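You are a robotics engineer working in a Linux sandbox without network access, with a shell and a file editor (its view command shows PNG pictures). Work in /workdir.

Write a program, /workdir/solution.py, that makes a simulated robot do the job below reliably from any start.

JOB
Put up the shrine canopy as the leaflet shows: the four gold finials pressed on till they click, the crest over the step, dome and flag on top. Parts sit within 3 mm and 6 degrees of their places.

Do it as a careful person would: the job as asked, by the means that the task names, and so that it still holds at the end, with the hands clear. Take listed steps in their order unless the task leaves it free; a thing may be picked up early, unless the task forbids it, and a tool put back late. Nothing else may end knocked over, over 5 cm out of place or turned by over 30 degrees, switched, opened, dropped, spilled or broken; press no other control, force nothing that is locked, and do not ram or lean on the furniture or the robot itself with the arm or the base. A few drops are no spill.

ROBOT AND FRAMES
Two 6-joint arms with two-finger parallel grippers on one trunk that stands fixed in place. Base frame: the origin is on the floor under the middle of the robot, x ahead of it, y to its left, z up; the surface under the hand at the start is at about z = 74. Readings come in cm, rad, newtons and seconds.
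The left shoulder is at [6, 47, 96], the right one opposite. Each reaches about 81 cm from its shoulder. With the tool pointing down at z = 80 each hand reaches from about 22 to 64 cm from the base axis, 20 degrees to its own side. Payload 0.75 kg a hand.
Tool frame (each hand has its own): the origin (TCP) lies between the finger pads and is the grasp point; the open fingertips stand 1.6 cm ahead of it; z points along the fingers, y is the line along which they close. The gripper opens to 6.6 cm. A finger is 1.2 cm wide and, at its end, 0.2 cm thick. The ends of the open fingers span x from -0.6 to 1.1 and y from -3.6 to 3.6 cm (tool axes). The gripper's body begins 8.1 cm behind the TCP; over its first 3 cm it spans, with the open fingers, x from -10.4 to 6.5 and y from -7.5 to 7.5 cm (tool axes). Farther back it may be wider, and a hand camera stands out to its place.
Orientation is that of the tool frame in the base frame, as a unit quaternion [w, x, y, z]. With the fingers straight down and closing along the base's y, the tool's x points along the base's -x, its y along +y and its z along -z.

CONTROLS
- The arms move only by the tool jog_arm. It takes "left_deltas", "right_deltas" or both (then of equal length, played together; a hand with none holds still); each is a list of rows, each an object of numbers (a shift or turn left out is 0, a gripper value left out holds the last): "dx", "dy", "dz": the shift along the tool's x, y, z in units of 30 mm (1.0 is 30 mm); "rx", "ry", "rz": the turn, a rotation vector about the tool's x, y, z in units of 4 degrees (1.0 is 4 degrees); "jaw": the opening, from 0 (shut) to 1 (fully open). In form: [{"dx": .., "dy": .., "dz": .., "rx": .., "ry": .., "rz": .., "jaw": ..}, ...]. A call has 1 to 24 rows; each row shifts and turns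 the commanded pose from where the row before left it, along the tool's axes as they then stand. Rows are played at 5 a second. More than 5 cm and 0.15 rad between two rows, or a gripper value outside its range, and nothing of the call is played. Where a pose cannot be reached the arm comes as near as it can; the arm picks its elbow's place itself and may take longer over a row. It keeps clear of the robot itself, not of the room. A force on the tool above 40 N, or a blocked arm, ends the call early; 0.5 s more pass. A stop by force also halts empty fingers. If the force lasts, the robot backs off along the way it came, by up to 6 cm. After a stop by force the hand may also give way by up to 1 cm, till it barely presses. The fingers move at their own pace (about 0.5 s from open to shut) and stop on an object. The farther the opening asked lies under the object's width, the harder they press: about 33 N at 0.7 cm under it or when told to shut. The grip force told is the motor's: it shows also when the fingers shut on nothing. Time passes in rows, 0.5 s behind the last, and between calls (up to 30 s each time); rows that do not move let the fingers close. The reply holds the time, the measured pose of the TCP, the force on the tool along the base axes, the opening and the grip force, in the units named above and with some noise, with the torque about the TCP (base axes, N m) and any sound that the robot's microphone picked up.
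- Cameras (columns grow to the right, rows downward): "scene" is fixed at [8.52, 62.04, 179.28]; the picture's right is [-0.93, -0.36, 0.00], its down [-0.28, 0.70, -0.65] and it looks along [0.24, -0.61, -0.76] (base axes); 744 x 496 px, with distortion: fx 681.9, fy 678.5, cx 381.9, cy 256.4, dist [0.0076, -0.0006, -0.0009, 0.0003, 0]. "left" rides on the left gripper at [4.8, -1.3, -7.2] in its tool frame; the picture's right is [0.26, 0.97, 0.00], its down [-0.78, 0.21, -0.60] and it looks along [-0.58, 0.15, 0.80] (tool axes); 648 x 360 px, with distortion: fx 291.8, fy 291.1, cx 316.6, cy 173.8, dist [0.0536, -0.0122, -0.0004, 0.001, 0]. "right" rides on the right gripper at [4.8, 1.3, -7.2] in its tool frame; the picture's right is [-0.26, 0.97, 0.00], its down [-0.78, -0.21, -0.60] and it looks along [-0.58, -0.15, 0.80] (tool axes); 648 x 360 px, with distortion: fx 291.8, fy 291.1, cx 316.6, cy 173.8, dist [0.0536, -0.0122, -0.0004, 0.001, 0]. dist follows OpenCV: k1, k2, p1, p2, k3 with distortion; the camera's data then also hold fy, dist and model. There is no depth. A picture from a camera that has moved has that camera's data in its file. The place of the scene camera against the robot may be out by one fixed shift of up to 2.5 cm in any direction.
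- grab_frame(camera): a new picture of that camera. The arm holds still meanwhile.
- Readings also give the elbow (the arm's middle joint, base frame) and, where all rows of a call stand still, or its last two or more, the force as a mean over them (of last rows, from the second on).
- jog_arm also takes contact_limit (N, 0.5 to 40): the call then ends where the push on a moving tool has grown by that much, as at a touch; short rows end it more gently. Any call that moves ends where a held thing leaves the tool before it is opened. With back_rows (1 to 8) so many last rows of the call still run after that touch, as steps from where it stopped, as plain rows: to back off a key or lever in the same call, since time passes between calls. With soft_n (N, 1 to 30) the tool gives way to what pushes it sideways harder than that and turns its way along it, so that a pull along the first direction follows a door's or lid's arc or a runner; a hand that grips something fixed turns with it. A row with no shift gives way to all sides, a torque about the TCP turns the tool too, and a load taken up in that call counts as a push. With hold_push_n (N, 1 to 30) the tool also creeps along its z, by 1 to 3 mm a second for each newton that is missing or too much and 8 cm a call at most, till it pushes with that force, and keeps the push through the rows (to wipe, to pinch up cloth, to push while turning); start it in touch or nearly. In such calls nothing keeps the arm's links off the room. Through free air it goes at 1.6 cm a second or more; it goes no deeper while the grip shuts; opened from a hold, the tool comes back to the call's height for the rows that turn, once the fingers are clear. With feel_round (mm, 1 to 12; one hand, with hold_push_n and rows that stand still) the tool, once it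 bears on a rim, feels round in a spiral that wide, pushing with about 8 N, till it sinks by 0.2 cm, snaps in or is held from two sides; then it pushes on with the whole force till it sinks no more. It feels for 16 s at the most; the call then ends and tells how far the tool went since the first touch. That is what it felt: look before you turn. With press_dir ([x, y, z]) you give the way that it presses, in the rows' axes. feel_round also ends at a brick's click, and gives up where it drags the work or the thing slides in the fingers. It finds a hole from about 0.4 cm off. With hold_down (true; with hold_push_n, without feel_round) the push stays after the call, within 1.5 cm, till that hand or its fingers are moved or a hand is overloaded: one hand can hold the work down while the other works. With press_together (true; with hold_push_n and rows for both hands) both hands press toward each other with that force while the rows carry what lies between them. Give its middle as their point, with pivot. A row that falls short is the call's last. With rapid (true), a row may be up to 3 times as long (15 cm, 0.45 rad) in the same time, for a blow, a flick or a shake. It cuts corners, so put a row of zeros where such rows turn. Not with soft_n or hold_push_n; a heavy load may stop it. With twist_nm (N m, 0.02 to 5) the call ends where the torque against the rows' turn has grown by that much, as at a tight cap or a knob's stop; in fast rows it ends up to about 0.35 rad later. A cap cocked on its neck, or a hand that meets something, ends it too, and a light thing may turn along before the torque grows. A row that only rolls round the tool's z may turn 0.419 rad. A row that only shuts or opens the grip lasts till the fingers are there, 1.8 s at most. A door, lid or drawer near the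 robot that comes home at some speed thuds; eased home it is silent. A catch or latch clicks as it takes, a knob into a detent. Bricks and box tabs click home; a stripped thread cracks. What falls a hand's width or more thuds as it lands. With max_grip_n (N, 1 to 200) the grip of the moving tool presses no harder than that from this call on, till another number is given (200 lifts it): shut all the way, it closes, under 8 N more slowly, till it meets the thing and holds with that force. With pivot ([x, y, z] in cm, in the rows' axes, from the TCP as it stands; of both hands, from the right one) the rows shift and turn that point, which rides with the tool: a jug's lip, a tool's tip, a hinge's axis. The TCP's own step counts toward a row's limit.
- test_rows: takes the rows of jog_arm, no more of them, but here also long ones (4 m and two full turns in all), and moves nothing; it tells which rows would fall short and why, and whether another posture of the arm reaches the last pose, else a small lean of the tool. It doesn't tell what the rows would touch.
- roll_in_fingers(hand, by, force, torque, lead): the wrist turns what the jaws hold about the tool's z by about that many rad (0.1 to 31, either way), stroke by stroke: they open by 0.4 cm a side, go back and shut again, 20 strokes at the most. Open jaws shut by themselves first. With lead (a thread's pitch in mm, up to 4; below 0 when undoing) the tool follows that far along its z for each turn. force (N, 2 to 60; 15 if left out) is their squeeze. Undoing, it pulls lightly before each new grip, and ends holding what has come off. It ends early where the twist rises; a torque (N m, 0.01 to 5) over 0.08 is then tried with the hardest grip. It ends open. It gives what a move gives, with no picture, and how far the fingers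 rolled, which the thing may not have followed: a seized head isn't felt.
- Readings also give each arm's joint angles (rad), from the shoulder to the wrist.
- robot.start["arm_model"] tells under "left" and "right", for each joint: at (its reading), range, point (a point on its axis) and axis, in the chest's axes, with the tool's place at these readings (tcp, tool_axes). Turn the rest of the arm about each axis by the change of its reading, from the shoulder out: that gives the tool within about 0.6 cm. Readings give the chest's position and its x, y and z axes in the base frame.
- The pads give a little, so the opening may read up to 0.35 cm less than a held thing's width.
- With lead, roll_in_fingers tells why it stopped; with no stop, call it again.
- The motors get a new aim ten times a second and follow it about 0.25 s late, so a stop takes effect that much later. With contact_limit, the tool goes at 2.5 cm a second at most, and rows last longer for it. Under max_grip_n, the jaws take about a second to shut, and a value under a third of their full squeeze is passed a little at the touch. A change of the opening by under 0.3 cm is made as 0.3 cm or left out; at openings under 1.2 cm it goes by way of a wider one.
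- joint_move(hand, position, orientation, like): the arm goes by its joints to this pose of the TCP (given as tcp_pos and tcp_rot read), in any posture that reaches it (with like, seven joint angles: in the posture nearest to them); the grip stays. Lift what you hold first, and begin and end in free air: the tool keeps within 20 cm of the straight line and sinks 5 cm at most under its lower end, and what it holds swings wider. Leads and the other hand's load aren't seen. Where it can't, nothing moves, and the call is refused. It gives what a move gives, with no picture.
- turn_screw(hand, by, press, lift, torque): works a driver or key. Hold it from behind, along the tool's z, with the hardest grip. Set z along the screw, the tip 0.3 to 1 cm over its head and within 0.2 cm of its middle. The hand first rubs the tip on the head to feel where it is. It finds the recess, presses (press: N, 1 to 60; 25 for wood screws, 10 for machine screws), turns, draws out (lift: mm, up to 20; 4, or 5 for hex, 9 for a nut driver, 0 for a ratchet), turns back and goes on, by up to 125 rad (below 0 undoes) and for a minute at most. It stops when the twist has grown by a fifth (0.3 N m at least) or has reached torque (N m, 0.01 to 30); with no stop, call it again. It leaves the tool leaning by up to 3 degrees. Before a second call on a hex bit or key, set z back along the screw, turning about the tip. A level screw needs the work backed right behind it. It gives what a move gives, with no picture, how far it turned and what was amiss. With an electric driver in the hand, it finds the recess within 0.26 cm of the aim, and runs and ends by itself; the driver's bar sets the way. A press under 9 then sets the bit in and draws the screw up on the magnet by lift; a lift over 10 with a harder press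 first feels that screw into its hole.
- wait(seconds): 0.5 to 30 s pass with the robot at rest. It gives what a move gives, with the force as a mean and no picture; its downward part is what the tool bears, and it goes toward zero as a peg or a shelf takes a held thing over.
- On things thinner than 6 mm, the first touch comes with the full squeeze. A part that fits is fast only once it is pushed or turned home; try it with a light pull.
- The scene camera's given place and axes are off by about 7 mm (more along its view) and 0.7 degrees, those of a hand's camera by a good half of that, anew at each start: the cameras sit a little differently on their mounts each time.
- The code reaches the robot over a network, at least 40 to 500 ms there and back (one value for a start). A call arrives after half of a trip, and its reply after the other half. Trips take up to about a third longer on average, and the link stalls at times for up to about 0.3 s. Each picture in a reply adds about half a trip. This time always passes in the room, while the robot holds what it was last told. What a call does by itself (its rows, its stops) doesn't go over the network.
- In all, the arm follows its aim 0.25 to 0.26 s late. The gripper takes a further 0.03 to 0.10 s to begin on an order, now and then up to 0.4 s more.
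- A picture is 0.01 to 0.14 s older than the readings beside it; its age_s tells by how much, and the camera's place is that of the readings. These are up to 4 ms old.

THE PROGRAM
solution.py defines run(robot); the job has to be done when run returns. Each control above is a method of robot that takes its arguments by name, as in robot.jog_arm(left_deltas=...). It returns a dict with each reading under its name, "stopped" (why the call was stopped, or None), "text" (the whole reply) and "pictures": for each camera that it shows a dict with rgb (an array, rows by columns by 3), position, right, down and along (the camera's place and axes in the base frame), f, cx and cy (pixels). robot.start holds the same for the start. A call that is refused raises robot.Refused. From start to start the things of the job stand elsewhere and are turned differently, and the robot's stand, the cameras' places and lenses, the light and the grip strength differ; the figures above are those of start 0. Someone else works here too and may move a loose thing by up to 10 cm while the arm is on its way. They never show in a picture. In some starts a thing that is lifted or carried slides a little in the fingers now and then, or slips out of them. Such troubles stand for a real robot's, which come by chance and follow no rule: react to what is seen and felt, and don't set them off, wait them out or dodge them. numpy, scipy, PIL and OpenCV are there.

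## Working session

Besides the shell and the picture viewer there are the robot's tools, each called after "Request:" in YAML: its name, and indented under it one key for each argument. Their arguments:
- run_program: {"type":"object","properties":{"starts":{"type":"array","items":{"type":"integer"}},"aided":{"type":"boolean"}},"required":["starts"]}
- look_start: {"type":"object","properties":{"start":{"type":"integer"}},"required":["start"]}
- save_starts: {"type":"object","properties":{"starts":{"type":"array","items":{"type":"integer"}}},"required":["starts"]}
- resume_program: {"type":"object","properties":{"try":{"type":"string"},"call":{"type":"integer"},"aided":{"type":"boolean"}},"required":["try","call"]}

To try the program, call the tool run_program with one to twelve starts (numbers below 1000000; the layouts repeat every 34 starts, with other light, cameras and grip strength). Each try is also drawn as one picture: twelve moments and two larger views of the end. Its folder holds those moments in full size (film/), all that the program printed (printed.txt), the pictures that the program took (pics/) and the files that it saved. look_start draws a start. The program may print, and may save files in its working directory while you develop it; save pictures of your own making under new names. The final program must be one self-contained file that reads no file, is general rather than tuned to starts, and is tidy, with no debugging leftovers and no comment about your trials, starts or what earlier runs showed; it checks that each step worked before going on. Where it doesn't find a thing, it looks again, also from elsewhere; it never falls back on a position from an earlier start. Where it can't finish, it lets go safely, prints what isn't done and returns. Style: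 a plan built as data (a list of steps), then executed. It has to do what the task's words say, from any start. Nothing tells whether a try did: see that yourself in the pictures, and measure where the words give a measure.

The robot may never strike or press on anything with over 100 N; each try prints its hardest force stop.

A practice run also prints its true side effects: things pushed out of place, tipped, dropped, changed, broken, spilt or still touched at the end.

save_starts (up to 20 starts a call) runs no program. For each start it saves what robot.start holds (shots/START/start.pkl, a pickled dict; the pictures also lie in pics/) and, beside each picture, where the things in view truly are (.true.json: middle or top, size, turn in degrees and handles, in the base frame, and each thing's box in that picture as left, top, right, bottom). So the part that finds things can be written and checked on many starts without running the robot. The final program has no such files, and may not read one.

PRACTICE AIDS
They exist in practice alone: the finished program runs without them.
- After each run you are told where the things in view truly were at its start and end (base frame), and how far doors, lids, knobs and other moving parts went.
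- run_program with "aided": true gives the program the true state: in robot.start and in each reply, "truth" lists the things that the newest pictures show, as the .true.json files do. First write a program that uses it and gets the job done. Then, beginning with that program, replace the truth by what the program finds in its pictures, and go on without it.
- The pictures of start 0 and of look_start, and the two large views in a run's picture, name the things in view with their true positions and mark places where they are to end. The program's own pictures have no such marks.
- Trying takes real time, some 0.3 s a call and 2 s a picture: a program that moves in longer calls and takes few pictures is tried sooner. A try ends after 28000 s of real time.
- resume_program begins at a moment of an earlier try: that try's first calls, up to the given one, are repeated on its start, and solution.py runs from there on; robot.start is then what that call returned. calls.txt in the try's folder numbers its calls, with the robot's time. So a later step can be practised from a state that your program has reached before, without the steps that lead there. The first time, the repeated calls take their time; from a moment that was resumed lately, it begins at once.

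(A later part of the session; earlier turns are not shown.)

```bash
cd /workdir && cat src/70_grasps.py src/85_seating.py
```

```text
# ---------------------------------------------------------------- grasps

ROUND, FACES = range(0, 360, 15), (0, 180)
# Two widths leave little room for the fingers: the wall between a slot and the plinth's edge, and the flag's collar.
WALL, COLLAR = 1.76, 1.3
# Point between the pads, its lead over the TCP, width, sides, leans from the part's axis, cost.
GRASP_FAMILIES = {
    "plinth": [((x, y, PLINTH_TOP - 0.35), 1.35, WALL, sides, range(0, 41, 10), 0)
               for x, y, sides in ((0, 7.12, FACES), (-8.62, 0, (90, 270)), (8.62, 0, (90, 270)))],
    "screen": [((0, 0, 8.3), 0, 0.6, FACES, range(0, 46, 15), 0)]
    + [family for side, sign in ((0, -1), (180, 1)) for family in (
        ((sign * 3.4, 0, 7.6), 0, 0.6, (side,), range(15, 91, 15), 0.3),
        ((sign * 4.9, 0, 7.6), 0.5, 0.6, (side,), range(45, 91, 15), 1.2),
        ((sign * 3.8, 0, 4.0), 0, 0.6, (side,), range(45, 121, 15), 0.6))],
    "railing": [((0, 0, 2.6), 0.3, 0.6, FACES, range(0, 61, 15), 0)]
    + [((x, 0, 3.25), 1.1, 0.6, FACES, (0, 8, 16), 1.0) for x in (-3, -1.5, 0, 1.5, 3)]
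    + [((x, 0, 2.6), 0.3, 0.6, (side,), range(0, 106, 15), 0.6) for side, x in ((0, -2.8), (180, 2.8))],
    "crest": [((0, 0, 1.9), 0.4, 0.6, FACES, range(0, 61, 15), 0)]
    + [((x, 0, 1.2), 0.8, 0.6, (side,), range(30, 121, 15), 1.0) for side, x in ((0, -3.0), (180, 3.0))],
    "pillar": [((0, 0, 11.8), 0, 2.2, ROUND, range(0, 91, 15), 0.6),
               ((0, 0, 6.9), 0, 1.7, ROUND, range(45, 121, 15), 0),
               ((0, 0, 0.6), 0.3, 2.2, ROUND, range(90, 151, 30), 1.5)],
    "roof": [((0, 0, 2.6), 0.9, 5.2, ROUND, (0, 12, 22, 32, 45), 0)],
    "finial": [((0, 0, 1.35), 0.7, 2.1, ROUND, range(0, 121, 15), 0)],
    "dome": [((0, 0, 4.75), 1.25, 1.8, ROUND, range(0, 31, 15), 0),
             ((0, 0, 1.6), 0.4, 5.4, ROUND, range(0, 166, 15), 6.0),
             ((0, 0, -0.65), 1.2, 1.6, ROUND, range(105, 181, 15), 0)],
    "flag": [((0, 0, 0.65), 1.15, COLLAR, ROUND, range(0, 136, 15), 0),
             ((0, 0, 4.4), 0.5, 0.5, FACES, range(0, 91, 15), 1.0),
             ((0, 0, 0.35), 1.4, COLLAR, ROUND, (45, 55, 65, 75), 0.8),
             ((0, 0, 0.65), 1.3, COLLAR, ROUND, (80, 90, 100), 0.8),
             ((0, 0, 0.95), 1.4, COLLAR, ROUND, (105, 115, 125, 135), 0.8)],
}
SYMMETRY = {name: turn(2, np.array(ROUND if name in TURNED else FACES if name == "railing" else (0,)) * DEG)
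            for name in GRASP_FAMILIES}
# How deep each part goes into its seat.
DEPTH = {"plinth": 0, "screen": 1.4, "railing": 1.4, "pillar": 1.4, "roof": 2.0,
         "finial": 1.0, "crest": 1.0, "dome": 1.2, "flag": 1.4}
BACK_OFF, LIFT, HAND_OVER = 5.0, 3.0, 5.0


def opening(width):
    return min(FULL_GAP, width + {WALL: 0.5, COLLAR: 0.8}.get(width, 1.5))


def leant(point, side, lean, roll, lead):
    """The tool's pose with a point so far ahead of its TCP, leant from the upright to a side and rolled (degrees)."""
    return shift(point) @ turn(2, side * DEG) @ turn(1, -lean * DEG) @ DOWN @ turn(2, roll * DEG) @ shift(0, 0, -lead)


@dataclass
class Grasps:
    """Poses of the tool in a part's frame; those of one kind differ by a symmetry of the part."""
    tools: np.ndarray
    widths: np.ndarray
    costs: np.ndarray
    kinds: np.ndarray

    def best_of_kind(self, costs):
        best = np.full(self.kinds.max() + 1, np.inf)
        np.minimum.at(best, self.kinds, costs)
        return best[self.kinds]


@cache
def grasps_of(name):
    found, kinds, part = [], {}, Scene([(SHAPES[name], np.eye(4))], hulls=True)
    for point, lead, width, sides, leans, cost in GRASP_FAMILIES[name]:
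        for side, lean, roll in product(sides, leans, FACES):
            if lean == 0 and roll:
                continue
            tool = leant(point, side, lean, roll, lead)
            balls = carried(hand_balls(opening(width)), tool @ shift(0, 0, [0, -1.5, -3]))
            if width == WALL or part.room(balls).min() > 0.1:
                kind = (point[0] * (-1 if side else 1), point[2], lean, roll) if len(SYMMETRY[name]) > 1 else len(found)
                found.append((tool, width, cost, kinds.setdefault(kind, len(kinds))))
    return Grasps(*map(np.array, zip(*found)))


# The finger tips on a finial's shoulder, either side of its knob.
KNOB = 1.5
ON_SHOULDER = np.array([leant((0, 0, 2.05), *angles, 1.6) for angles in product(ROUND, (0, 8, 16, 24, 32), FACES)])
# The finger tips either side of the screen's top, which can be so far from side to side.
SWAY = 2.6
ASTRIDE = np.array([shift(0, -0.1, 10.3) @ turn(0, tilt * DEG) @ leant((0, 0, 0), 0, lean, roll, 0.9)
                    for tilt, lean, roll in product((0, 10, 20, 30), range(45, -46, -15), FACES)])


def access(hand, name, pose, tools, widths, obstacles):
    """How awkward it is to take a part from a pose, or to leave it there, with each grasp."""
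    at = pose @ tools
    joints, cost = solve(hand, at)
    back = solve(hand, at @ shift(0, 0, -BACK_OFF), joints)
    up = solve(hand, shift(0, 0, DEPTH[name] + LIFT) @ at, joints)
    for posture, apart in (back, up):
        cost += np.where((apart < 1.1) & (posture[:, 4] * joints[:, 4] > 0.03), 0, np.inf)
    cost += 1.2 * lean_of(at @ DOWN) ** 2
    for width in np.unique(widths):
        mine = np.nonzero((widths == width) & np.isfinite(cost))[0]
        room = Room(hand, obstacles, (width, opening(width)))
        for postures, ample in ((joints, 1.0), (back[0], 1.5), (up[0], 1.2), ((joints + back[0]) / 2, 1.2)):
            if len(mine):
                lack = np.maximum(0, ample - room.at(postures[mine], 1.5))
                cost[mine] += np.where(lack < 1.12, 1.2 * lack ** 2 + 25 * np.maximum(0, lack - 0.9), np.inf)
                mine = mine[lack < 1.12]
    return cost


def leanings(part):
    """How a part may be leant as it is taken, and what that costs: a plate has play in its slot."""
    leans = (0, 4.5, -4.5) if part.name in ("screen", "railing") and part.parent is not None else (0,)
    return [(shift(0, 0, -0.7) @ turn(0, lean * DEG) @ shift(0, 0, 0.7), abs(lean) / 3) for lean in leans]


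def clash(name, tool, width, least=0.5):
    """For each grasp, how much it is in the way of another hand that holds the part."""
    grasps, half = grasps_of(name), opening(width) / 2
    angle = np.arccos(np.clip(grasps.tools[:, :3, 2] @ tool[:3, 2], -1, 1))
    cost = np.where(angle > 50 * DEG, 0.5 * np.maximum(0, 2.2 - angle) ** 2, np.inf)
    hand = [(FINGERS[0], shift(0, half, 0)), (FINGERS[1], shift(0, -half, 0)), (PALM, np.eye(4)),
            (FINGERS[0], shift(0, width / 2, 0)), (FINGERS[1], shift(0, -width / 2, 0))]
    scene = Scene([(shape, tool @ pose) for shape, pose in hand])
    for other in np.unique(grasps.widths):
        mine = np.nonzero((grasps.widths == other) & np.isfinite(cost))[0]
        if len(mine):
            balls = hand_balls((other, opening(other)))
            balls[:, 3] += np.clip(-0.1 * balls[:, 2], 0, 0.8)
            free = scene.room(carried(balls, grasps.tools[mine]))
            cost[mine] += np.where(free > least, np.maximum(0, 2.2 - free) ** 2, np.inf)
    return cost


@cache
def clash_of(name, index):
    grasps = grasps_of(name)
    return grasps.best_of_kind(clash(name, grasps.tools[index], grasps.widths[index], 0.8))


def with_hand_over(name, values):
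    """What it costs to seat a part from each grasp if it may pass to the other hand once more."""
    grasps, better = grasps_of(name), dict(values)
    for hand in HANDS:
        theirs = values[OTHER[hand]]
        firsts = np.unique(grasps.kinds, return_index=True)[1]
        for index in firsts[theirs[firsts] < 2 * HAND_OVER + theirs.min()]:
            better[hand] = np.minimum(better[hand], theirs[index] + HAND_OVER + clash_of(name, index))
    return better


# ---------------------------------------------------------------- seating a part

# Half the length of a plate's tab, and the tilt at which its first corner goes in.
TABS = {"screen": (5.0, 5 * DEG), "railing": (3.2, 7 * DEG), "crest": (2.0, 9 * DEG)}
# How far a finial stands above its seat until it is pressed home, and the forces for that.
CLICK, PUSHES = 0.18, (13, 17, 21, 25)
# Where a tip can wait, against the mouth of its hole, until the cameras have found it.
WAITING = np.array([(x, y, LIFT + z) for z, x, y in product((0, 2), (0, -1.2, 1.2), (0, -1.2, 1.2))])
# The cameras can be off by more than a hole forgives. A tip that keeps landing on the rim is aimed beside the hole:
# so far, and in a direction so much turned from that in which the watching camera looks.
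SEARCH = [(0, 0)] * 3 + [(0.18 + 0.015 * k, 2.4 * k) for k in range(6)]


class Seating:
    """Brings a held part's tip into its hole, under both cameras, and lowers it."""

    def __init__(self, rig, hand, part, base, seat):
        self.rig, self.world, self.hand, self.part, self.base, self.seat = rig, rig.world, hand, part, base, seat
        self.depth, self.drift = DEPTH[part.name], np.zeros(3)
        toward_hand = 1 if inv(part.pose)[0, 3] > 0 else -1
        for side in (toward_hand, -toward_hand):
            half, self.tilt = side * np.array(TABS.get(part.name, (0, 0)))
            self.tip, self.outward = np.array([half, 0, -self.depth]), np.sign(half)
            self.mouth = seat @ shift(half, 0, 0)
            self.feet = [(x, y, -self.depth) for x, y in (CORNERS if part.name == "roof" else ((half, 0), (-half, 0)))]
            joints, _ = solve(hand, self.seated())
            self.waiting, apart = solve(hand, self.tool_for(WAITING, self.tilt), joints)
            if apart[0] < 1.5:
                self.detours = np.where(apart < 1.5, norm(WAITING - WAITING[0], axis=1), np.inf)
                return
        raise NoWay(f"the place of the {part.name} is out of reach")

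    def tool_for(self, place, tilt):
        """The tool's pose with the tip at a place against the mouth of the hole."""
        tip = self.world.pose(self.base) @ self.mouth @ shift(place) @ turn(1, tilt)
        return tip @ shift(-self.tip) @ inv(self.part.pose)

    def seated(self):
        return self.tool_for((0, 0, -self.depth), 0)

    def now(self, points):
        return apply(inv(self.world.pose(self.base) @ self.mouth) @ self.world.pose(self.part), points)

    def tip_now(self):
        return self.now([self.tip])[0]

    def still_to_go(self):
        return self.now(self.feet)[:, 2].max() + self.depth

    def glide(self, place, tilt, step=1.0, push=0):
        self.rig.glide(self.hand, self.tool_for(place, tilt), step, apply(self.part.pose, [self.tip])[0], push)

    def slide(self, place):
        """Take the tip to a place without turning the hand."""
        step = (self.world.pose(self.base) @ self.seat)[:3, :3] @ (place - self.tip_now())
        self.rig.glide(self.hand, shift(step) @ self.world.tool(self.hand), 0.6)

    def measure(self, touched=True):
        if touched:
            self.world.loosen(self.part, SLIPPED)
            for thing in dict.fromkeys((self.base.root, self.base)):
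                self.world.loosen(thing, BUMPED)
        self.rig.look(self.hand, OTHER[self.hand])
        self.rig.insist(self.base, self.part)
        return self.tip_now()

    def watch(self, stay):
        work = [self.seated(), self.seated() @ shift(0, 0, -BACK_OFF)]
        self.rig.watch(OTHER[self.hand], self.part, self.base, self.tip, stay, work)
        self.measure(False)

    def approach(self):
        rig, hand = self.rig, self.hand
        rig.park(OTHER[hand])
        room = rig.room(hand).at(self.waiting, 1.6)
        costs = 0.15 * self.detours + 0.3 * strain(hand, forward(hand, self.waiting)) - room
        rig.travel(hand, self.waiting[costs.argmin()])
        self.world.loosen(self.part, SLIPPED)
        rig.look(hand)
        self.watch(0.0)
        if np.isinf(rig.seating_turn(hand, self.part, Place(self.base, self.seat, np.eye(4)[None]))[1]):
            raise Trouble(f"the {self.part.name} has shifted in the fingers")
        if WAITING[costs.argmin(), :2].any():
            self.glide(WAITING[costs.argmin()] * (0, 0, 1), self.tilt)

    def aim_beside(self, distance, angle):
        """Take the mouth of the hole to lie a little off its place; a slot only crosswise."""
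        mouth = self.seat @ shift(self.tip[0], 0, 0)
        sight = -(inv(self.world.pose(self.base) @ mouth) @ self.world.camera(OTHER[self.hand]))[:, 3]
        angle += heading(sight * (not self.outward, 1, 1, 1))
        self.mouth = mouth @ shift(distance * np.cos(angle) * (not self.outward), distance * np.sin(angle), 0)

    def enter(self):
        """Lower the tip over the hole, steering as it goes; tell whether it went in."""
        over, across = np.array([-0.35 * self.outward, 0, 0]), (0.3 if self.outward else 1, 1, 0)
        self.glide(over + (0, 0, 1.2), self.tilt)
        self.measure(False)
        for height in (0.7, 0.35, 0.3):
            miss = self.tip_now() - over
            if norm(miss * across) > 0.07 or miss[2] > 0.6:
                self.slide(over + (0, 0, height))
        for depth in (0.5, 0.6, 0.75):
            self.slide(over - self.drift - (0, 0, depth))
            tip = self.measure()
            if tip[2] < -0.3 and (self.outward or self.still_to_go() < self.depth - 0.15):
                return True
            miss = (tip - over) * across
            self.drift = np.clip(self.drift + 0.35 * miss, -0.25, 0.25)
            if norm(miss) > 0.2 or self.rig.push_on(self.hand) > 10:
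                break
        return False

    def level(self):
        """Slide a tab's corner to the end of its slot, then lower the other corner; tell whether it is still in."""
        for _ in range(3):
            tip = self.tip_now()
            if tip[0] * self.outward > -0.05:
                break
            self.rig.nudge(self.hand, (self.world.pose(self.base) @ self.seat)[:3, 0] * (0.1 * self.outward - tip[0]))
            self.measure()
        self.glide((0.12 * self.outward, 0, np.clip(self.tip_now()[2], -0.6, -0.4)), 0, 0.25)
        return self.measure()[2] < -0.15

    def lower(self):
        """Lower the part step by step, with a light push where it stalls; tell whether it came down."""
        stalls, rest = 0, CLICK if self.part.name == "finial" else 0
        while self.still_to_go() > rest + 0.12 and stalls < 3 and (not stalls or self.rig.push_on(self.hand) < 13):
            before = self.still_to_go()
            self.glide((0, 0, max(rest - 0.12, before - 0.9) - self.depth), 0, 0.4, 3 * stalls)
            self.measure()
            stalls += self.still_to_go() > before - 0.12
        return self.still_to_go() < 0.55

    def run(self):
        self.approach()
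        misses = 0
        for attempt in range(len(SEARCH)):
            self.aim_beside(*SEARCH[misses])
            if not self.enter():
                misses += 1
            elif (not self.outward or self.level()) and self.lower():
                return
            self.slide(self.tip_now() * (1, 1, 0) + (0, 0, 1.8))
            if attempt in (1, 5):
                self.watch(np.inf)
        raise Trouble(f"the {self.part.name} does not go in")
```

```bash
cd /workdir && cat src/90_job.py src/95_plan.py
```

```text
# ---------------------------------------------------------------- the job

class Builder(Handler):
    """The steps of the job. A step that is done already does nothing, so the plan can be begun anew."""

    drawn, tray_home = False, None

    def recover(self, trouble):
        """Get the hands clear, and bring the model back in line with the table."""
        world = self.world
        for hand in HANDS:
            if self.held(hand) and world.gap[hand] < EMPTY:
                world.lose(self.held(hand))
        for hand in sorted(HANDS, key=lambda hand: bool(self.held(hand))):
            self.get_clear(hand)
        doubted = self.vouched = trouble.thing if isinstance(trouble, Astray) else None
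        if doubted and doubted.parent in HANDS:
            if not self.confirm(doubted):
                self.lay_aside(doubted.parent)
        elif doubted and not doubted.lost:
            if doubted.parent is not None:
                world.loosen(doubted, SHAKEN)
            for thing in dict.fromkeys((doubted.root, doubted)):
                self.find(thing)
        for thing in world.things:
            if self.surveyed and thing.lost and thing.parent is None:
                self.find(thing)

    def lay_aside(self, hand, routes=None):
        """Set a part down where neither the plinth nor the shrine will be; the screen goes back into its tray."""
        world, part = self.world, self.held(hand)
        if part.name == "screen":
            self.seat(part, Place(world.named("parts tray"), SCREEN_SLOT, SYMMETRY["screen"]), np.eye(4))
        elif world.named("roof").seat is not None:
            self.set_down(hand, routes, [])
        else:
            self.set_down(hand, routes, [world.named("plinth").pose] if self.drawn else self.plinth_way())

    def free_hands(self):
        for hand in filter(self.held, HANDS):
            self.lay_aside(hand)

    def seating_turn(self, hand, part, place):
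        """The turn of the held part under which this hand can seat it best, and the cost."""
        costs = access(hand, part.name, place.needed(self.world, part), place.turns @ inv(part.pose),
                       np.full(len(place.turns), self.width[hand] + 0.1), self.obstacles([part]))
        return place.turns[costs.argmin()], costs.min()

    def take(self, parts, routes):
        """Pick up one of some like parts for a route or, if none allows that, in any way."""
        for _ in range(5):
            self.free_hands()
            cost, hand, part, *grasp = self.choose(parts, routes)
            if np.isinf(cost) or len(self.failed[hand]) > 1:
                cost, hand, part, *grasp = self.choose(parts, dict.fromkeys(HANDS, grasps_of(part.name).costs))
            if np.isfinite(cost):
                with suppress(NoWay):
                    return self.pick(hand, part, *grasp)
            elif part.parent is None:
                self.pull_nearer(part)
        raise NoWay(f"no hand can take the {part.name}")

    def fetch(self, parts, place):
        """Get one of some like parts into a hand that can seat it; returns it and its turn."""
        routes, passes = self.routes(parts[0], place), 0
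        for _ in range(10):
            part = next((part for part in parts if part.parent in HANDS), None)
            if part is None:
                on_base, on_table = ([part for part in parts if part.parent is on] for on in (place.base, None))
                self.take(on_base or on_table or parts, routes)
                continue
            hand = part.parent
            spin, cost = self.seating_turn(hand, part, place)
            cost += self.setbacks[hand]
            if cost > 12 and passes < 3 and self.hand_over(hand, part, routes, cost):
                passes += 1
            elif np.isfinite(cost):
                return part, spin
            else:
                self.setbacks[hand] += 3
                routes, passes = self.routes(part, place), 0
                self.lay_aside(hand, routes)
        raise NoWay(f"found no grasp in which the {parts[0].name} can be seated")

    def offset(self, part, place):
        """The twist from a place to a part, under the turn that fits best; both faces of a plate look alike."""
        turns = SYMMETRY["railing"] if part.name in PLATES else place.turns
        off = inv(self.world.pose(place.base) @ place.seat @ turns) @ self.world.pose(part)
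        return to_twist(off[off[:, 0, 0].argmax()]) * (1, 1, 1, 1, 1, part.name not in TURNED)

    def sits(self, part, place):
        off = self.offset(part, place)
        if part.name == "finial":
            return norm(off[:3] - (0, 0, CLICK)) < 0.45 and norm(off[3:]) < 10 * DEG
        off[3] *= 0.6 if part.name == "screen" else 1
        return norm(off[:3]) < 0.28 and norm(off[3:]) < (4 if part.name == "flag" else 5) * DEG

    def bring(self, parts, place):
        part, spin = self.fetch(parts, place)
        self.seat(part, place, spin)

    def seat(self, part, place, spin):
        """Seat a held part at a place, under a turn, and see that it sits there."""
        world = self.world
        hand, seat = part.parent, place.seat if part.name in TURNED else place.seat @ spin
        seating, snaps = Seating(self, hand, part, place.base, place.seat @ spin), self.snaps
        self.setbacks[hand] += 2
        seating.run()
        self.setbacks.clear()
        if part.name == "finial" and self.snaps == snaps:
            self.press(hand, seating.seated(), PUSHES)
        else:
            self.relax(hand)
        rise = 0.06 + abs(seating.still_to_go()) / 2 + CLICK * (part.name == "finial")
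        loose = spread(0.08, rise, 2, 4 if part.name == "flag" else 1)
        part.fast = self.snaps > snaps and part.name == "finial"
        world.put(part, seat, place.base, SEATED if part.fast else loose)
        self.let_go(hand)
        self.back_off(hand)
        self.look(hand, OTHER[hand])
        if not part.fast and (part.name in PLAY or not self.shows(part, 0.6) or not self.sits(part, place)):
            self.find(part)
        if not self.sits(part, place):
            raise Trouble(f"the {part.name} does not sit in its place")
        self.vouched = None

    def fit(self, name, base, seat):
        """Fill a seat of the shrine, unless a part sits in it already."""
        world, place = self.world, Place(self.world.named(base), seat, SYMMETRY[name])
        parts = [thing for thing in world.things if thing.name == name]
        while not any(part.seat is seat for part in parts):
            part = next((part for part in parts if part.parent not in HANDS and self.sits(part, place)), None)
            if part is None:
                self.bring([part for part in parts if part.seat is None and not part.fast], place)
                continue
            if part.parent is not place.base:
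                pose = inv(world.pose(place.base)) @ world.pose(part)
                if name in TURNED:  # A round part is taken to face as its base does; the flag's seat goes by that.
                    pose = pose @ turn(2, -heading(pose[:, 0]))
                world.put(part, pose, place.base, SEATED)
            part.seat = seat

    def best_hand(self, part, tools, gaps, extra=0):
        """The hand, and which of some tool poses, to work on a part with the finger tips."""
        obstacles = self.obstacles([part])
        costs = {hand: access(hand, part.name, np.eye(4), tools, gaps, obstacles) + strain(hand, tools)
                 + extra + self.setbacks[hand] for hand in HANDS}
        hand = min(HANDS, key=lambda hand: costs[hand].min())
        if np.isinf(costs[hand].min()):
            raise NoWay(f"no hand can get at the {part.name}")
        self.setbacks[hand] += 2
        self.park(OTHER[hand])
        return hand, costs[hand].argmin()

    def set_upright(self, screen, place):
        """Centre the top of the screen between the finger tips, without squeezing it."""
        tools = place.needed(self.world, screen) @ ASTRIDE
        hand, index = self.best_hand(screen, tools, np.full(len(tools), SWAY))
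        self.reach_for(hand, place.base, place.seat @ ASTRIDE[index], SWAY)
        self.jaws(hand, 0.8 + 1.4 * abs(ASTRIDE[index, 1, 2]))
        self.jaws(hand, opening(SWAY))
        self.world.put(screen, place.seat, place.base, SEATED)
        self.back_off(hand)

    def check_screen(self, base, seat):
        """Before the roof goes on, see whether a pillar has tipped the screen in its slot, and put that right."""
        world, screen, roof = self.world, self.world.named("screen"), self.world.named("roof")
        place = Place(world.named(base), seat, SYMMETRY["screen"])
        if roof.parent is not None or roof.pose[2, 3] > TABLE + PILLAR_TOP:
            return
        with suppress(NoWay):
            for tries_left in (3, 2, 1, 0):
                world.put(screen, screen.pose, screen.parent, KNOCKED)
                self.find(screen)
                if not tries_left or not self.sits(screen, place) or abs(self.offset(screen, place)[3]) < 2.2 * DEG:
                    break
                self.set_upright(screen, place)
        self.setbacks.clear()
        self.fit("screen", base, seat)

    def press_shoulder(self, part):
        """Press on a finial's shoulder with the finger tips."""
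        tools = self.world.pose(part) @ ON_SHOULDER
        hand, index = self.best_hand(part, tools, np.full(len(tools), KNOB), 15 * lean_of(tools @ DOWN) ** 2)
        tool = ON_SHOULDER[index]
        self.reach_for(hand, part, shift(0, 0, 0.3) @ tool, KNOB)
        self.jaws(hand, KNOB)
        part.fast = self.press(hand, self.world.pose(part) @ tool, PUSHES)
        self.jaws(hand, opening(KNOB))
        self.back_off(hand)

    def press_home(self, seat):
        """Press a finial that gave no snap again, until it gives one or is seen to be down."""
        part = next(thing for thing in self.world.things if thing.seat is seat)
        place = Place(part.parent, seat, SYMMETRY[part.name])
        for allowed in (0.06, 0.1, 0.14, 0.18):
            if not part.fast:
                self.press_shoulder(part)
                self.world.put(part, seat, place.base, SEATED if part.fast else spread(0.05, CLICK, 2, 1))
            if not part.fast:
                self.find(part)
                if not self.sits(part, place):
                    raise Trouble("the finial has come off")
                part.fast = self.offset(part, place)[2] < allowed
        if not part.fast:
            raise Trouble("the finial does not snap home")
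        part.seat = seat
        self.setbacks.clear()

    def plinth_way(self):
        """Poses of the plinth from where it is to where both arms reach it well, clear of the trays."""
        world, plinth = self.world, self.world.named("plinth")
        trays = Scene(world.placed(world.named(name) for name in BOARDS[:2]))
        goals = shift(max(33.0, world.trays_x() - 11), np.arange(-45, 20), TABLE) @ turn(2, -90 * DEG)
        ways = np.array([[between(plinth.pose, goal, share) for share in np.linspace(0, 1, 8)] for goal in goals])
        room = trays.room(carried(shape_balls(plinth.shape), ways))
        tight = np.maximum(0, np.minimum(0.5, room[:, 0]) - room.min(1)) + np.maximum(0, 1.5 - room[:, -1])
        return ways[(np.abs(goals[:, 1, 3]) + 20 * tight).argmin()]

    def clear_way(self, name, height):
        """Move the dome or the flag if it is in the plinth's way or, after that, would end up behind the shrine."""
        world, thing = self.world, self.world.named(name)
        if any(other.seat is not None for other in world.things):
            return
        way = self.plinth_way()
        routes = self.routes(thing, Place(None, way[-1] @ shift(0, 0, height), SYMMETRY[name]))
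        if thing.parent not in HANDS:
            swept = Scene([(SHAPES["plinth"], pose) for pose in way])
            if (self.route_cost(thing, world.pose(thing), routes, way) < 14 if self.drawn
                    else thing.parent or swept.room(carried(shape_balls(thing.shape), thing.pose)) > 2.5):
                return
        if name == "dome" and thing.parent is None and self.stow_dome(thing):
            return
        if thing.parent not in HANDS:
            self.take([thing], dict.fromkeys(HANDS, grasps_of(name).costs))
        self.lay_aside(thing.parent, routes)

    def stow_dome(self, dome):
        """Put the dome into its hole in the roof's tray, if that is free and within reach; tell whether it was."""
        world, roof = self.world, self.world.named("roof")
        hole = Place(world.named("roof tray"), shift(*DOME_HOLE, TRAY_TOP), SYMMETRY["dome"])
        self.find(roof)
        room = Scene(world.placed([roof])).room(carried(shape_balls(dome.shape), hole.needed(world, dome)))
        if room < 0.3 or self.choose([dome], self.routes(dome, hole))[0] >= 14:
            return False
        self.bring([dome], hole)
        return True

    def draw_plinth(self):
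        plinth = self.world.named("plinth")
        goal = self.plinth_way()[-1]
        for _ in range(5):
            if apart_by(plinth.pose, goal) < (4.5 if self.drawn else 1.8):
                self.drawn = True
                return
            self.free_hands()
            self.draw(plinth, goal, [t for t in self.world.family(plinth) if t.name in ("plinth", "railing", "screen")])
        raise Trouble("the plinth does not come nearer")

    def draw_tray(self, goal):
        tray = self.world.named("parts tray")
        self.free_hands()
        self.draw(tray, goal, [thing for thing in self.world.family(tray) if thing.name == "railing"])

    def reach_screen(self, base, seat):
        """Draw the parts tray towards the left arm until that can take the screen."""
        world, tray, screen = self.world, self.world.named("parts tray"), self.world.named("screen")
        place = Place(world.named(base), seat, SYMMETRY["screen"])
        while screen.parent is tray and self.choose([screen], self.routes(screen, place))[0] > 12:
            self.tray_home = tray.pose if self.tray_home is None else self.tray_home
            if apart_by(tray.pose, self.tray_home) > 11:
                return
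            self.draw_tray(shift(*3.4 * unit(SHOULDER["left"][:2] - world.pose(screen)[:2, 3]), 0) @ tray.pose)

    def return_tray(self):
        tray = self.world.named("parts tray")
        for _ in range(4):
            if self.tray_home is None or norm((tray.pose - self.tray_home)[:2, 3]) < 3.8:
                self.tray_home = None
                return
            self.draw_tray(between(self.tray_home, tray.pose, 2.5 / apart_by(tray.pose, self.tray_home)))
        raise Trouble("the tray does not go back")

    def inspect(self):
        """Look the shrine over from both sides, and take the hands clear of it."""
        world, flag = self.world, self.world.named("flag")
        places = {part: Place(part.parent, part.seat, SYMMETRY[part.name]) for part in (world.named("crest"), flag)}
        for hand in HANDS:
            self.park(OTHER[hand])
            self.watch(hand, flag, hand, stay=np.inf)
            self.look(hand)
            if self.relocate(flag):
                raise Astray(flag)
            self.insist(*map(world.named, ("plinth", "roof", "crest", "dome", "flag")))
        for part, place in places.items():
            if not self.sits(part, place):
                part.seat = None
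                raise Trouble(f"the {part.name} has shifted")
        for hand in HANDS:
            self.park(hand)

    def give_up(self):
        """Let go of all that is held, on the table if there is no better place, and take the hands clear."""
        for hand in HANDS:
            with suppress(Trouble):
                self.get_clear(hand)
                if self.held(hand):
                    self.lay_aside(hand)
            with suppress(Trouble):
                self.get_clear(hand)
                if self.held(hand):
                    self.set_down(hand, None, [])
            with suppress(Trouble):
                self.park(hand)


def on_plinth(x, y, yaw=0):
    return "plinth", shift(x, y, PLINTH_TOP) @ turn(2, yaw * DEG)


def finial_steps(corner, x, y):
    seat = shift(x, y, ROOF_TOP)
    return [(f"{corner} finial", Builder.fit, ("finial", "roof", seat)),
            (f"press the {corner} finial home", Builder.press_home, (seat,))]


ROOF_SEAT = PLINTH_TOP + PILLAR_TOP
BACK = on_plinth(0, 5.9)
CLEAR_WAY = [
    ("get the flag out of the way", Builder.clear_way, ("flag", ROOF_SEAT + HUB_TOP + DOME_TOP)),
    ("get the dome out of the way", Builder.clear_way, ("dome", ROOF_SEAT + HUB_TOP)),
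]
PLAN = [
    ("find the parts", Builder.survey, ()),
    *CLEAR_WAY,
    ("draw the plinth within reach", Builder.draw_plinth, ()),
    *CLEAR_WAY,
    ("bring the screen within reach", Builder.reach_screen, BACK),
    ("back screen", Builder.fit, ("screen", *BACK)),
    ("put the tray back", Builder.return_tray, ()),
    ("right railing", Builder.fit, ("railing", *on_plinth(7.4, 0, 90))),
    ("left railing", Builder.fit, ("railing", *on_plinth(-7.4, 0, 90))),
    ("back right pillar", Builder.fit, ("pillar", *on_plinth(7.4, 5.9))),
    ("back left pillar", Builder.fit, ("pillar", *on_plinth(-7.4, 5.9))),
    ("front right pillar", Builder.fit, ("pillar", *on_plinth(7.4, -5.9))),
    ("front left pillar", Builder.fit, ("pillar", *on_plinth(-7.4, -5.9))),
    ("see that the screen is still upright", Builder.check_screen, BACK),
    ("roof", Builder.fit, ("roof", "plinth", shift(0, 0, ROOF_SEAT))),
    *finial_steps("back right", 7.4, 5.9),
    *finial_steps("front right", 7.4, -5.9),
    *finial_steps("back left", -7.4, 5.9),
    *finial_steps("front left", -7.4, -5.9),
    ("crest", Builder.fit, ("crest", "roof", shift(0, -6.8, ROOF_TOP))),
    ("dome", Builder.fit, ("dome", "roof", shift(0, 0, HUB_TOP))),
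    ("flag", Builder.fit, ("flag", "dome", shift(0, 0, DOME_TOP))),
    ("look the shrine over", Builder.inspect, ()),
]
ATTEMPTS = 8


def run(robot):
    """Go through the plan. After a trouble, sort things out and go through it again, which skips what is done."""
    builder, failures, trouble, at = Builder(robot), Counter(), None, 0
    while failures[at] < ATTEMPTS:
        try:
            if trouble:
                builder.recover(trouble)
            for at, (_, action, arguments) in enumerate(PLAN):
                action(builder, *arguments)
            print("The shrine canopy is up.")
            return
        except (Trouble, ValueError) as new:  # A fit or a search with nothing to go by raises a ValueError.
            print(f"{PLAN[at][0]}: {new}")
            failures[at] += 1
            trouble = new
    builder.give_up()
    print("Not done:", ", ".join(title for title, _, _ in PLAN[at:]))
```

```bash
cd /workdir && cat src/80_handling.py; sed -n '/== dome/,$p' runs/040_start139/log.txt
```

```text
# ---------------------------------------------------------------- handling the parts

GRIPPED = np.array([0.15, 0.08, 0.15, 1.2 * DEG, 2.5 * DEG, 1.2 * DEG])
SLIPPED = np.array([0.1, 0.015, 0.1, 0.3 * DEG, 1.5 * DEG, 0.3 * DEG])
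BUMPED = spread(0.06, 0.002, 0.01, 0.3)
SHAKEN = spread(0.1, 0.02, 1, 0.5)
KNOCKED = spread(0.06, 0.04, 3, 0.6)
SEEN_FROM_AFAR = spread(0.07, 0.02, 1.2, 1.0)
EMPTY = 0.15
# A finial is too small for two hands; it passes from one to the other by way of these spots on the roof.
RELAY = shift([-6.2, 6.2], 0, ROOF_TOP)


@dataclass
class Place:
    """A seat on a base, and the turns of a part under which it fits there."""
    base: Thing
    seat: np.ndarray
    turns: np.ndarray

    def needed(self, world, part):
        """How far a hand has to bring a part; the flag drops the last bit."""
        return world.pose(self.base) @ self.seat @ shift(0, 0, 0.35 * (part.name == "flag"))


class Handler(Scout):
    """Takes parts, passes them from hand to hand, and draws boards over the table."""

    def __init__(self, robot):
        super().__init__(robot)
        self.width, self.setbacks = dict.fromkeys(HANDS, 0.0), Counter()
        self.forget_failures()

    def taking_costs(self, hand, part, pose, more=()):
        """What each grasp costs with a part at a pose; those like one that just failed cost more."""
        grasps = grasps_of(part.name)
        costs = access(hand, part.name, pose, grasps.tools, grasps.widths, self.obstacles([part]) + list(more))
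        costs += strain(hand, pose @ grasps.tools)
        for tool in self.failed[hand]:
            costs += 4 * np.exp(-norm((pose @ grasps.tools - tool) * (1, 1, 1, 0.1), axis=(1, 2)) ** 2)
        return costs

    def placing_costs(self, hand, part, poses):
        """What it costs, for each grasp, to leave a part in the best of some poses."""
        grasps = grasps_of(part.name)
        return grasps.costs + grasps.best_of_kind(np.min([self.taking_costs(hand, part, pose) for pose in poses], 0))

    def routes(self, part, place):
        """For each hand and grasp, what it costs to get from there to a place, with two hand-overs at most."""
        poses = [place.needed(self.world, part)]
        direct = {hand: self.placing_costs(hand, part, poses) + self.setbacks[hand] for hand in HANDS}
        if part.name == "finial":
            poses = self.world.pose(place.base) @ RELAY
            return {hand: np.minimum(direct[hand], self.placing_costs(hand, part, poses) + HAND_OVER - 1)
                    for hand in HANDS}
        return with_hand_over(part.name, with_hand_over(part.name, direct))

    def choose(self, parts, routes):
        """The least cost of taking one of some parts on a route, and the hand, part, leaning and grasp for it."""
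        takes = []
        for part, hand in product(parts, HANDS):
            for lean, extra in leanings(part):
                costs = extra + self.taking_costs(hand, part, self.world.pose(part) @ lean) + routes[hand]
                takes.append((costs.min(), hand, part, lean, costs.argmin()))
        return min(takes, key=lambda take: take[0])

    def route_cost(self, part, pose, routes, way):
        """The least cost of taking a part from a pose once the shrine stands at the end of the plinth's way."""
        shrine = [(SHRINE, end) for end in way[-1:]]
        return min((self.taking_costs(hand, part, pose, shrine) + routes[hand]).min() for hand in HANDS)

    def reach_for(self, hand, part, grasp, width):
        """Bring the open fingers round a part, guided by their own camera."""
        world, planned = self.world, self.world.pose(part) @ grasp
        joints, cost = solve(hand, planned)
        joints, apart = solve(hand, planned @ shift(0, 0, -BACK_OFF), joints)
        if np.isinf(cost + apart):
            raise NoWay(f"the {part.name} is out of reach")
        self.jaws(hand, opening(width))
        self.travel(hand, joints)
        if part.parent not in HANDS:
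            world.loosen(part, SEEN_FROM_AFAR)
        for stages in ((BACK_OFF, 2.0), (0,)):
            self.look(hand)
            if norm((world.pose(part) @ grasp - planned)[:3, 3]) > 1.5:
                raise Trouble(f"the {part.name} has moved")
            if stages[0]:
                self.insist(part)
            for back in stages:
                if not self.close_in(hand, world.pose(part) @ grasp, back):
                    raise Astray(part)

    def close_in(self, hand, goal, back):
        """Take the tool to a pose, or so far back from it; tell whether nothing held it off."""
        goal = goal @ shift(0, 0, -back)
        for move in range(3):
            miss = (inv(self.world.tool(hand)) @ goal)[:3, 3]
            off = norm(miss * (1, 1, 0 if back else 1))
            if move and (abs(miss[2]) > 1.2 or self.push_on(hand) > 11):
                self.relax(hand)
                return norm(miss) < 0.7
            if off < (0.3 if back == BACK_OFF else 0.13) and abs(miss[2]) < 0.8:
                break
            if move:
                self.nudge(hand, goal[:3, 3] - self.world.tool(hand)[:3, 3])
            else:
                self.glide(hand, goal)
        return True

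    def grip(self, hand, part, grasp, width):
        """Shut the fingers; they centre the part and turn it to lie flat between them."""
        world = self.world
        self.jaws(hand, 0)
        self.width[hand] = world.gap[hand]
        if not max(0.05, width - 0.55) < world.gap[hand] < width + 0.35:
            self.jaws(hand, opening(width))
            raise Astray(part)
        off = to_twist(inv(world.tool(hand)) @ world.pose(part) @ grasp)
        return from_twist(off * (1, 0, 1, 0, 1, 0)) @ inv(grasp)

    def lay_hold(self, hand, part, grasp, width, play=0):
        """Reach for a part and grip it. A hand whose last tries failed aims a little to one side, then the other."""
        aside = (0, 0.2, -0.2)[len(self.failed[hand]) % 3]
        self.failed[hand].append(self.world.pose(part) @ grasp)
        self.reach_for(hand, part, grasp @ shift(0, aside, 0), width + play)
        return self.grip(hand, part, grasp, width)

    def forget_failures(self):
        self.failed = {hand: [] for hand in HANDS}

    def pick(self, hand, part, lean, index):
        world, grasps = self.world, grasps_of(part.name)
        grasp, width, base = grasps.tools[index], grasps.widths[index], part.parent
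        self.park(OTHER[hand])
        held = self.lay_hold(hand, part, lean @ grasp, width, 2 * norm((lean @ grasp - grasp)[:3, 3]))
        world.put(part, held @ lean, hand, GRIPPED)
        self.lift(hand)
        self.forget_failures()
        if base is not None:
            world.loosen(base.root, 2 * BUMPED)
        self.look(hand)

    def pull_nearer(self, part):
        """Pinch a loose part askew, where no proper grasp reaches it, and pull it towards the shoulder."""
        world, grasps, takes = self.world, grasps_of(part.name), []
        tools = part.pose @ grasps.tools
        tips, widths = shift(apply(tools, [(0, 0, 1.2)])[:, 0]), grasps.widths + 0.7
        for hand, swivel in product(HANDS, (-45, -30, -15, 15, 30, 45)):
            askew = tips @ turn(2, swivel * DEG) @ inv(tips) @ tools
            costs = abs(swivel) / 10 + access(hand, part.name, np.eye(4), askew, widths, self.obstacles([]))
            takes.append((costs.min(), hand, askew[costs.argmin()], widths[costs.argmin()]))
        cost, hand, tool, width = min(takes, key=lambda take: take[0])
        if np.isinf(cost):
            raise NoWay(f"no hand can reach the {part.name}")
        self.park(OTHER[hand])
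        self.reach_for(hand, part, inv(part.pose) @ tool, width)
        self.jaws(hand, 0)
        step = shift(*5 * unit((SHOULDER[hand] - tool[:3, 3])[:2]), 0)
        self.glide(hand, shift(0, 0, 0.4) @ step @ world.tool(hand))
        self.jaws(hand, opening(width))
        world.put(part, step @ part.pose, None, spread(1.0, 0.2, 5, 20))
        self.back_off(hand)
        self.find(part)

    def let_go(self, hand):
        self.jaws(hand, opening(self.width[hand] + 0.1))

    def lift(self, hand):
        """Draw the held part out of its seat and up; at the end of the arm's reach, also a little inwards."""
        for height in (DEPTH[self.held(hand).name] + 0.3, LIFT - 0.3):
            goal = shift(0, 0, height) @ self.world.tool(hand)
            short = max(0, 0.45 - inverse(hand, goal)[1])
            self.glide(hand, shift(short * unit(SHOULDER[hand] - goal[:3, 3])) @ goal, step=0.6)

    def back_off(self, hand):
        self.glide(hand, self.world.tool(hand) @ shift(0, 0, -BACK_OFF))

    def get_clear(self, hand):
        """Take a hand out of a tight spot: straight up with a part, backwards without."""
        part, gap = self.held(hand), self.world.gap[hand]
        if not part and gap > EMPTY and self.reply[f"{hand}_finger_force"] > 4:
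            self.jaws(hand, opening(gap))
        if self.room(hand).at(self.posture(hand)) < 1.0:
            with suppress(Trouble):
                if part:
                    self.lift(hand)
                else:
                    self.back_off(hand)

    def free_spots(self, part, way):
        """Poses in which a part can rest off the plinth's way; a finial also on the roof, the roof only on its tray."""
        world = self.world
        if part.name == "roof":
            return world.pose(world.named("roof tray")) @ ROOF_SPOT @ turn(2, np.arange(-12, 13, 4) * DEG)
        rests = np.concatenate([turn(2, RNG.uniform(0, 7, 1500)) @ poses[0] for poses, _ in resting_poses(part.name)])
        left, right = (world.named(name).pose[1, 3] for name in BOARDS[:2])
        spots = RNG.uniform((-17, right - 25, 0), (12, left + 25, 0), (len(rests), 3)) + (world.trays_x(), 0, TABLE)
        taken = Scene(self.obstacles(world.family(part)) + [(SHRINE, pose) for pose in way], hulls=True)
        poses = shift(spots) @ rests
        poses = poses[taken.room(carried(shape_balls(part.shape), poses)) > 2.5]
        if part.name == "finial" and not len(way):
            roof = world.pose(world.named("roof"))
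            poses = np.concatenate([roof @ spot @ SYMMETRY[part.name] for spot in RELAY] + [poses])
        return poses

    def set_down(self, hand, routes, way):
        """Lay a held part on a free spot from which, given routes, it can be taken on one."""
        world, part = self.world, self.held(hand)
        poses = shift(0, 0, 0.15) @ self.free_spots(part, way)
        tools = poses @ inv(part.pose)
        costs = access(hand, part.name, np.eye(4), tools, np.full(len(tools), self.width[hand] + 0.1),
                       self.obstacles(world.family(part)))
        spots = np.nonzero(costs < costs.min(initial=np.inf) + 4)[0][:40]
        costs = [costs[k] + (self.route_cost(part, poses[k], routes, way) if routes else 0) for k in spots]
        if not np.isfinite(costs).any():
            raise NoWay(f"there is no spot to lay the {part.name} on")
        tool = tools[spots[np.argmin(costs)]]
        self.park(OTHER[hand])
        self.travel(hand, solve(hand, shift(0, 0, 3) @ tool, solve(hand, tool)[0])[0])
        self.look(hand)
        self.glide(hand, tool)
        self.let_go(hand)
        world.put(part, world.pose(part), None, spread(0.7, 0.3, 8, 8))
        self.back_off(hand)
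        self.find(part)

    def meeting(self, giver, part, grasp):
        """A posture of the giving arm in which the other can come for the part in a grasp."""
        taker, count, front = OTHER[giver], 4000, self.world.trays_x() - 12
        poses = shift(RNG.uniform((front, -20, 88), (front + 16, 20, 112), (count, 3)))
        poses[:, :3, :3] = Rotation.random(count, RNG).as_matrix()
        beside = norm((poses - self.world.named("plinth").pose)[:, :2, 3], axis=1)
        cost, postures = 0.06 * (poses[:, 2, 3] - 88) + 0.15 * np.maximum(0, 16 - beside), {}
        for hand, tool in ((giver, inv(part.pose)), (taker, grasp)):
            joints, awkward = solve(hand, poses @ tool)
            back, apart = solve(hand, poses @ tool @ shift(0, 0, -BACK_OFF), joints)
            cost += awkward + np.where((apart < 0.8) & (back[:, 4] * joints[:, 4] > 0.05), 0, np.inf)
            postures[hand] = np.stack([joints, back], 1)
        cost += 0.1 * np.abs(postures[giver][:, 0] - self.posture(giver)).sum(1)
        rooms = {giver: Room(giver, self.obstacles([part]), self.width[giver], [(part.shape, part.pose)]),
                 taker: Room(taker, self.obstacles([part]), FULL_GAP)}
        for k in np.argsort(cost)[:min(60, np.isfinite(cost).sum())]:
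            arm = Room(taker, [(ARM, links(giver, postures[giver][k, 0])[3])], FULL_GAP)
            if all(rooms[h].at(postures[h][k], 4).min() > 3 for h in HANDS) and arm.at(postures[taker][k]).min() > 2:
                return postures[giver][k, 0]
        return None

    def hand_over(self, giver, part, routes, limit):
        """Pass a part to the other hand if a route from there costs less than a limit; tell whether it did."""
        world, grasps, taker = self.world, grasps_of(part.name), OTHER[giver]
        costs = HAND_OVER + routes[taker] + clash(part.name, inv(part.pose), self.width[giver] + 0.1)
        for index in np.argsort(costs)[:min(12, (costs < limit).sum())]:
            grasp, width = grasps.tools[index], grasps.widths[index]
            posture = self.meeting(giver, part, grasp)
            if posture is not None:
                break
        else:
            return False
        self.park(taker)
        self.travel(giver, posture)
        world.loosen(part, SLIPPED)
        self.look(giver)
        self.watch(taker, part, taker, grasp[:3, 3])
        self.look(taker)
        self.reach_for(taker, part, grasp, width)
        world.put(part, self.grip(taker, part, grasp, width), taker, GRIPPED)
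        self.let_go(giver)
        self.back_off(giver)
        self.look(giver, taker)
        return True

    def handle_for(self, board, goal, handles):
        """The handle, hand and grasp to draw a board with, and how far towards a pose they take it."""
        world = self.world
        for share in (1, 0.6, 0.3):
            end, takes = between(board.pose, goal, share), []
            for handle, hand in product(handles, HANDS):
                grasps, there = grasps_of(handle.name), end @ inv(board.pose) @ world.pose(handle)
                costs = self.taking_costs(hand, handle, world.pose(handle)) + access(
                    hand, handle.name, there, grasps.tools, grasps.widths, self.obstacles(world.family(board)))
                takes.append((costs.min(), handle, hand, costs.argmin(), end))
            cost, *best = min(takes, key=lambda take: take[0])
            if cost < 9 + 4 * max(map(len, self.failed.values())):
                return best
        raise NoWay(f"the {board.name} cannot be drawn")

    def draw(self, board, goal, handles):
        """Draw a board over the table towards a pose, holding it by itself or by a part on it."""
        world = self.world
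        handle, hand, index, end = self.handle_for(board, goal, handles)
        grasp, width = grasps_of(handle.name).tools[index], grasps_of(handle.name).widths[index]
        self.park(OTHER[hand])
        way = np.array([between(board.pose, end, share) for share in (0, 0.5, 1)])
        tools = way @ inv(board.pose) @ world.pose(handle) @ grasp
        self.watch(OTHER[hand], board, None, work=[tools, tools @ shift(0, 0, -BACK_OFF - 3)])
        self.lay_hold(hand, handle, grasp, width)
        hold, height = inv(board.pose) @ world.tool(hand), world.tool(hand)[2, 3]
        try:
            for _ in range(int(apart_by(board.pose, end) / 2.5) + 2):
                left = apart_by(board.pose, end)
                if left < 0.8:
                    break
                pose = between(board.pose, end, min(1 + 0.4 / left, 3.5 / left))
                tool = pose @ hold
                tool[2, 3] = height + 0.1
                self.glide(hand, tool, step=0.6)
                board.pose = pose
                world.loosen(board, spread(0.4, 0.05, 0.5, 3))
                self.look(hand, OTHER[hand])
                self.insist(board)
                if world.gap[hand] < self.width[hand] - 0.5:
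                    raise Trouble(f"the {board.name} slipped from the fingers")
            self.forget_failures()
            self.relax(hand)
            self.jaws(hand, opening(width))
        finally:
            level = shift(*board.pose[:2, 3], TABLE) @ turn(2, heading(board.pose[:, 0]))
            world.put(board, level, None, ON_TABLE)
        self.back_off(hand)
        self.look(hand, OTHER[hand])


 992 == dome t 1155.0 cpu 194
 992 dome right 0 0.0 [0. 0. 6.]
 996       close 5.0 True [ 0.17  0.06 -0.01] [11.2, 2.1, -2.2]
 997       close 2.0 True [ 0.03 -0.03  0.07] [2.0, 0.8, 5.1]
 999       close 0 True [ 0.03 -0.01  0.11] [3.2, 0.1, 4.7]
1012    tip [ 0.08 -0.11  2.94] rot [-0.29 -0.11  0.61] [-7.2, -6.3, -2.7] 71/78 61/86 164/172 238/290 [([41.5, -15.2, 98.3], 0)]
1015    tip [ 0.04 -0.1   1.13] rot [-0.27  0.17  0.03] [12.1, 11.0, 4.8] 71/76 34/79 186/191 231/281 [([41.5, -15.2, 96.5], 1)]
1020    tip [-0.01  0.04 -0.61] rot [-0.14  0.51 -0.09] [2.3, 2.1, 4.0] 69/76 48/67 195/204 226/287 [([41.4, -15.1, 94.8], 1)]
1023    tip [ 0.04  0.06 -1.14] rot [ 0.17 -0.21 -0.2 ] [13.4, 13.1, 4.6] 69/77 37/54 193/206 218/279 [([41.4, -15.1, 94.3], 0)]
1028    seated [-0.06 -0.02  0.05  0.37  0.23 -0.  ] 81/95 38/60 [([41.4, -15.1, 94.3], 0)]
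1028 == flag t 1193.8 cpu 198
1028 flag right 721 115.0 [0.   1.27 0.36]
1036       close 5.0 True [-0.09  0.12 -0.18] [4.1, -0.8, 3.6]
1037       close 2.0 True [-0.02  0.03  0.14] [3.8, -1.4, 4.7]
1039       close 0 True [-0.05 -0.02  0.09] [1.3, -0.4, 3.7]
1056       close 5.0 True [ 0.09 -0.13  0.11] [-7.7, 3.7, 0.2]
1057       close 2.0 True [ 0.07  0.06 -0.05] [3.7, -1.1, 4.2]
1059       close 0 True [ 0.03  0.12 -0.01] [0.9, 1.2, 5.4]
1064    hand_over right flag True 71/84 26/31
1068 REFUSED joint_move it found no way there; nothing moved
1070 TEXT joint_move stopped (left hand): the force on the tool passed its limit at 40 N (the readings are from after the stop); the commanded pose is now the measured one
1070 !! TROUBLE stopped (left hand): the force on the tool passed its limit at 40 N (the readings are from after the stop); the commanded pose is now the measured one | fit bring new seat run approach travel swing swing call
1071 TEXT joint_move stopped (left hand): the force on the tool passed its limit at 40 N (the readings are from after the stop); the commanded pose is now the measured one
1071 !! TROUBLE stopped (left hand): the force on the tool passed its limit at 40 N (the readings are from after the stop); the commanded pose is now the measured one | fit bring new seat run approach travel swing call
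1072 TEXT joint_move stopped (left hand): the force on the tool passed its limit at 40 N (the readings are from after the stop); the commanded pose is now the measured one
1072 !! TROUBLE stopped (left hand): the force on the tool passed its limit at 40 N (the readings are from after the stop); the commanded pose is now the measured one | fit bring new seat run approach travel swing call
1073 TEXT joint_move stopped (left hand): the force on the tool passed its limit at 40 N (the readings are from after the stop); the commanded pose is now the measured one
1073 !! TROUBLE stopped (left hand): the force on the tool passed its limit at 40 N (the readings are from after the stop); the commanded pose is now the measured one | fit bring new seat run approach travel swing call
1074 TEXT joint_move stopped (left hand): the force on the tool passed its limit at 40 N (the readings are from after the stop); the commanded pose is now the measured one
1074 !! TROUBLE stopped (left hand): the force on the tool passed its limit at 40 N (the readings are from after the stop); the commanded pose is now the measured one | fit bring new seat run approach travel swing call
1075 TEXT joint_move stopped (left hand): the force on the tool passed its limit at 40 N (the readings are from after the stop); the commanded pose is now the measured one
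1075 !! TROUBLE stopped (left hand): the force on the tool passed its limit at 40 N (the readings are from after the stop); the commanded pose is now the measured one | fit bring new seat run approach travel swing call
1076 TEXT joint_move stopped (left hand): the force on the tool passed its limit at 40 N (the readings are from after the stop); the commanded pose is now the measured one
1076 !! TROUBLE stopped (left hand): the force on the tool passed its limit at 40 N (the readings are from after the stop); the commanded pose is now the measured one | fit bring new seat run approach travel swing call
1077 TEXT joint_move stopped (left hand): the force on the tool passed its limit at 40 N (the readings are from after the stop); the commanded pose is now the measured one
1077 !! TROUBLE stopped (left hand): the force on the tool passed its limit at 40 N (the readings are from after the stop); the commanded pose is now the measured one | fit bring new seat run approach travel swing call
1077    set_down left
1091    relocated flag [48 55] [35.67  2.8  74.92] 95.36837042727429
1097    confirm flag True 50/56 [35.65  2.95 75.08] rel None
1100 END t 1305.4 cpu 221
```

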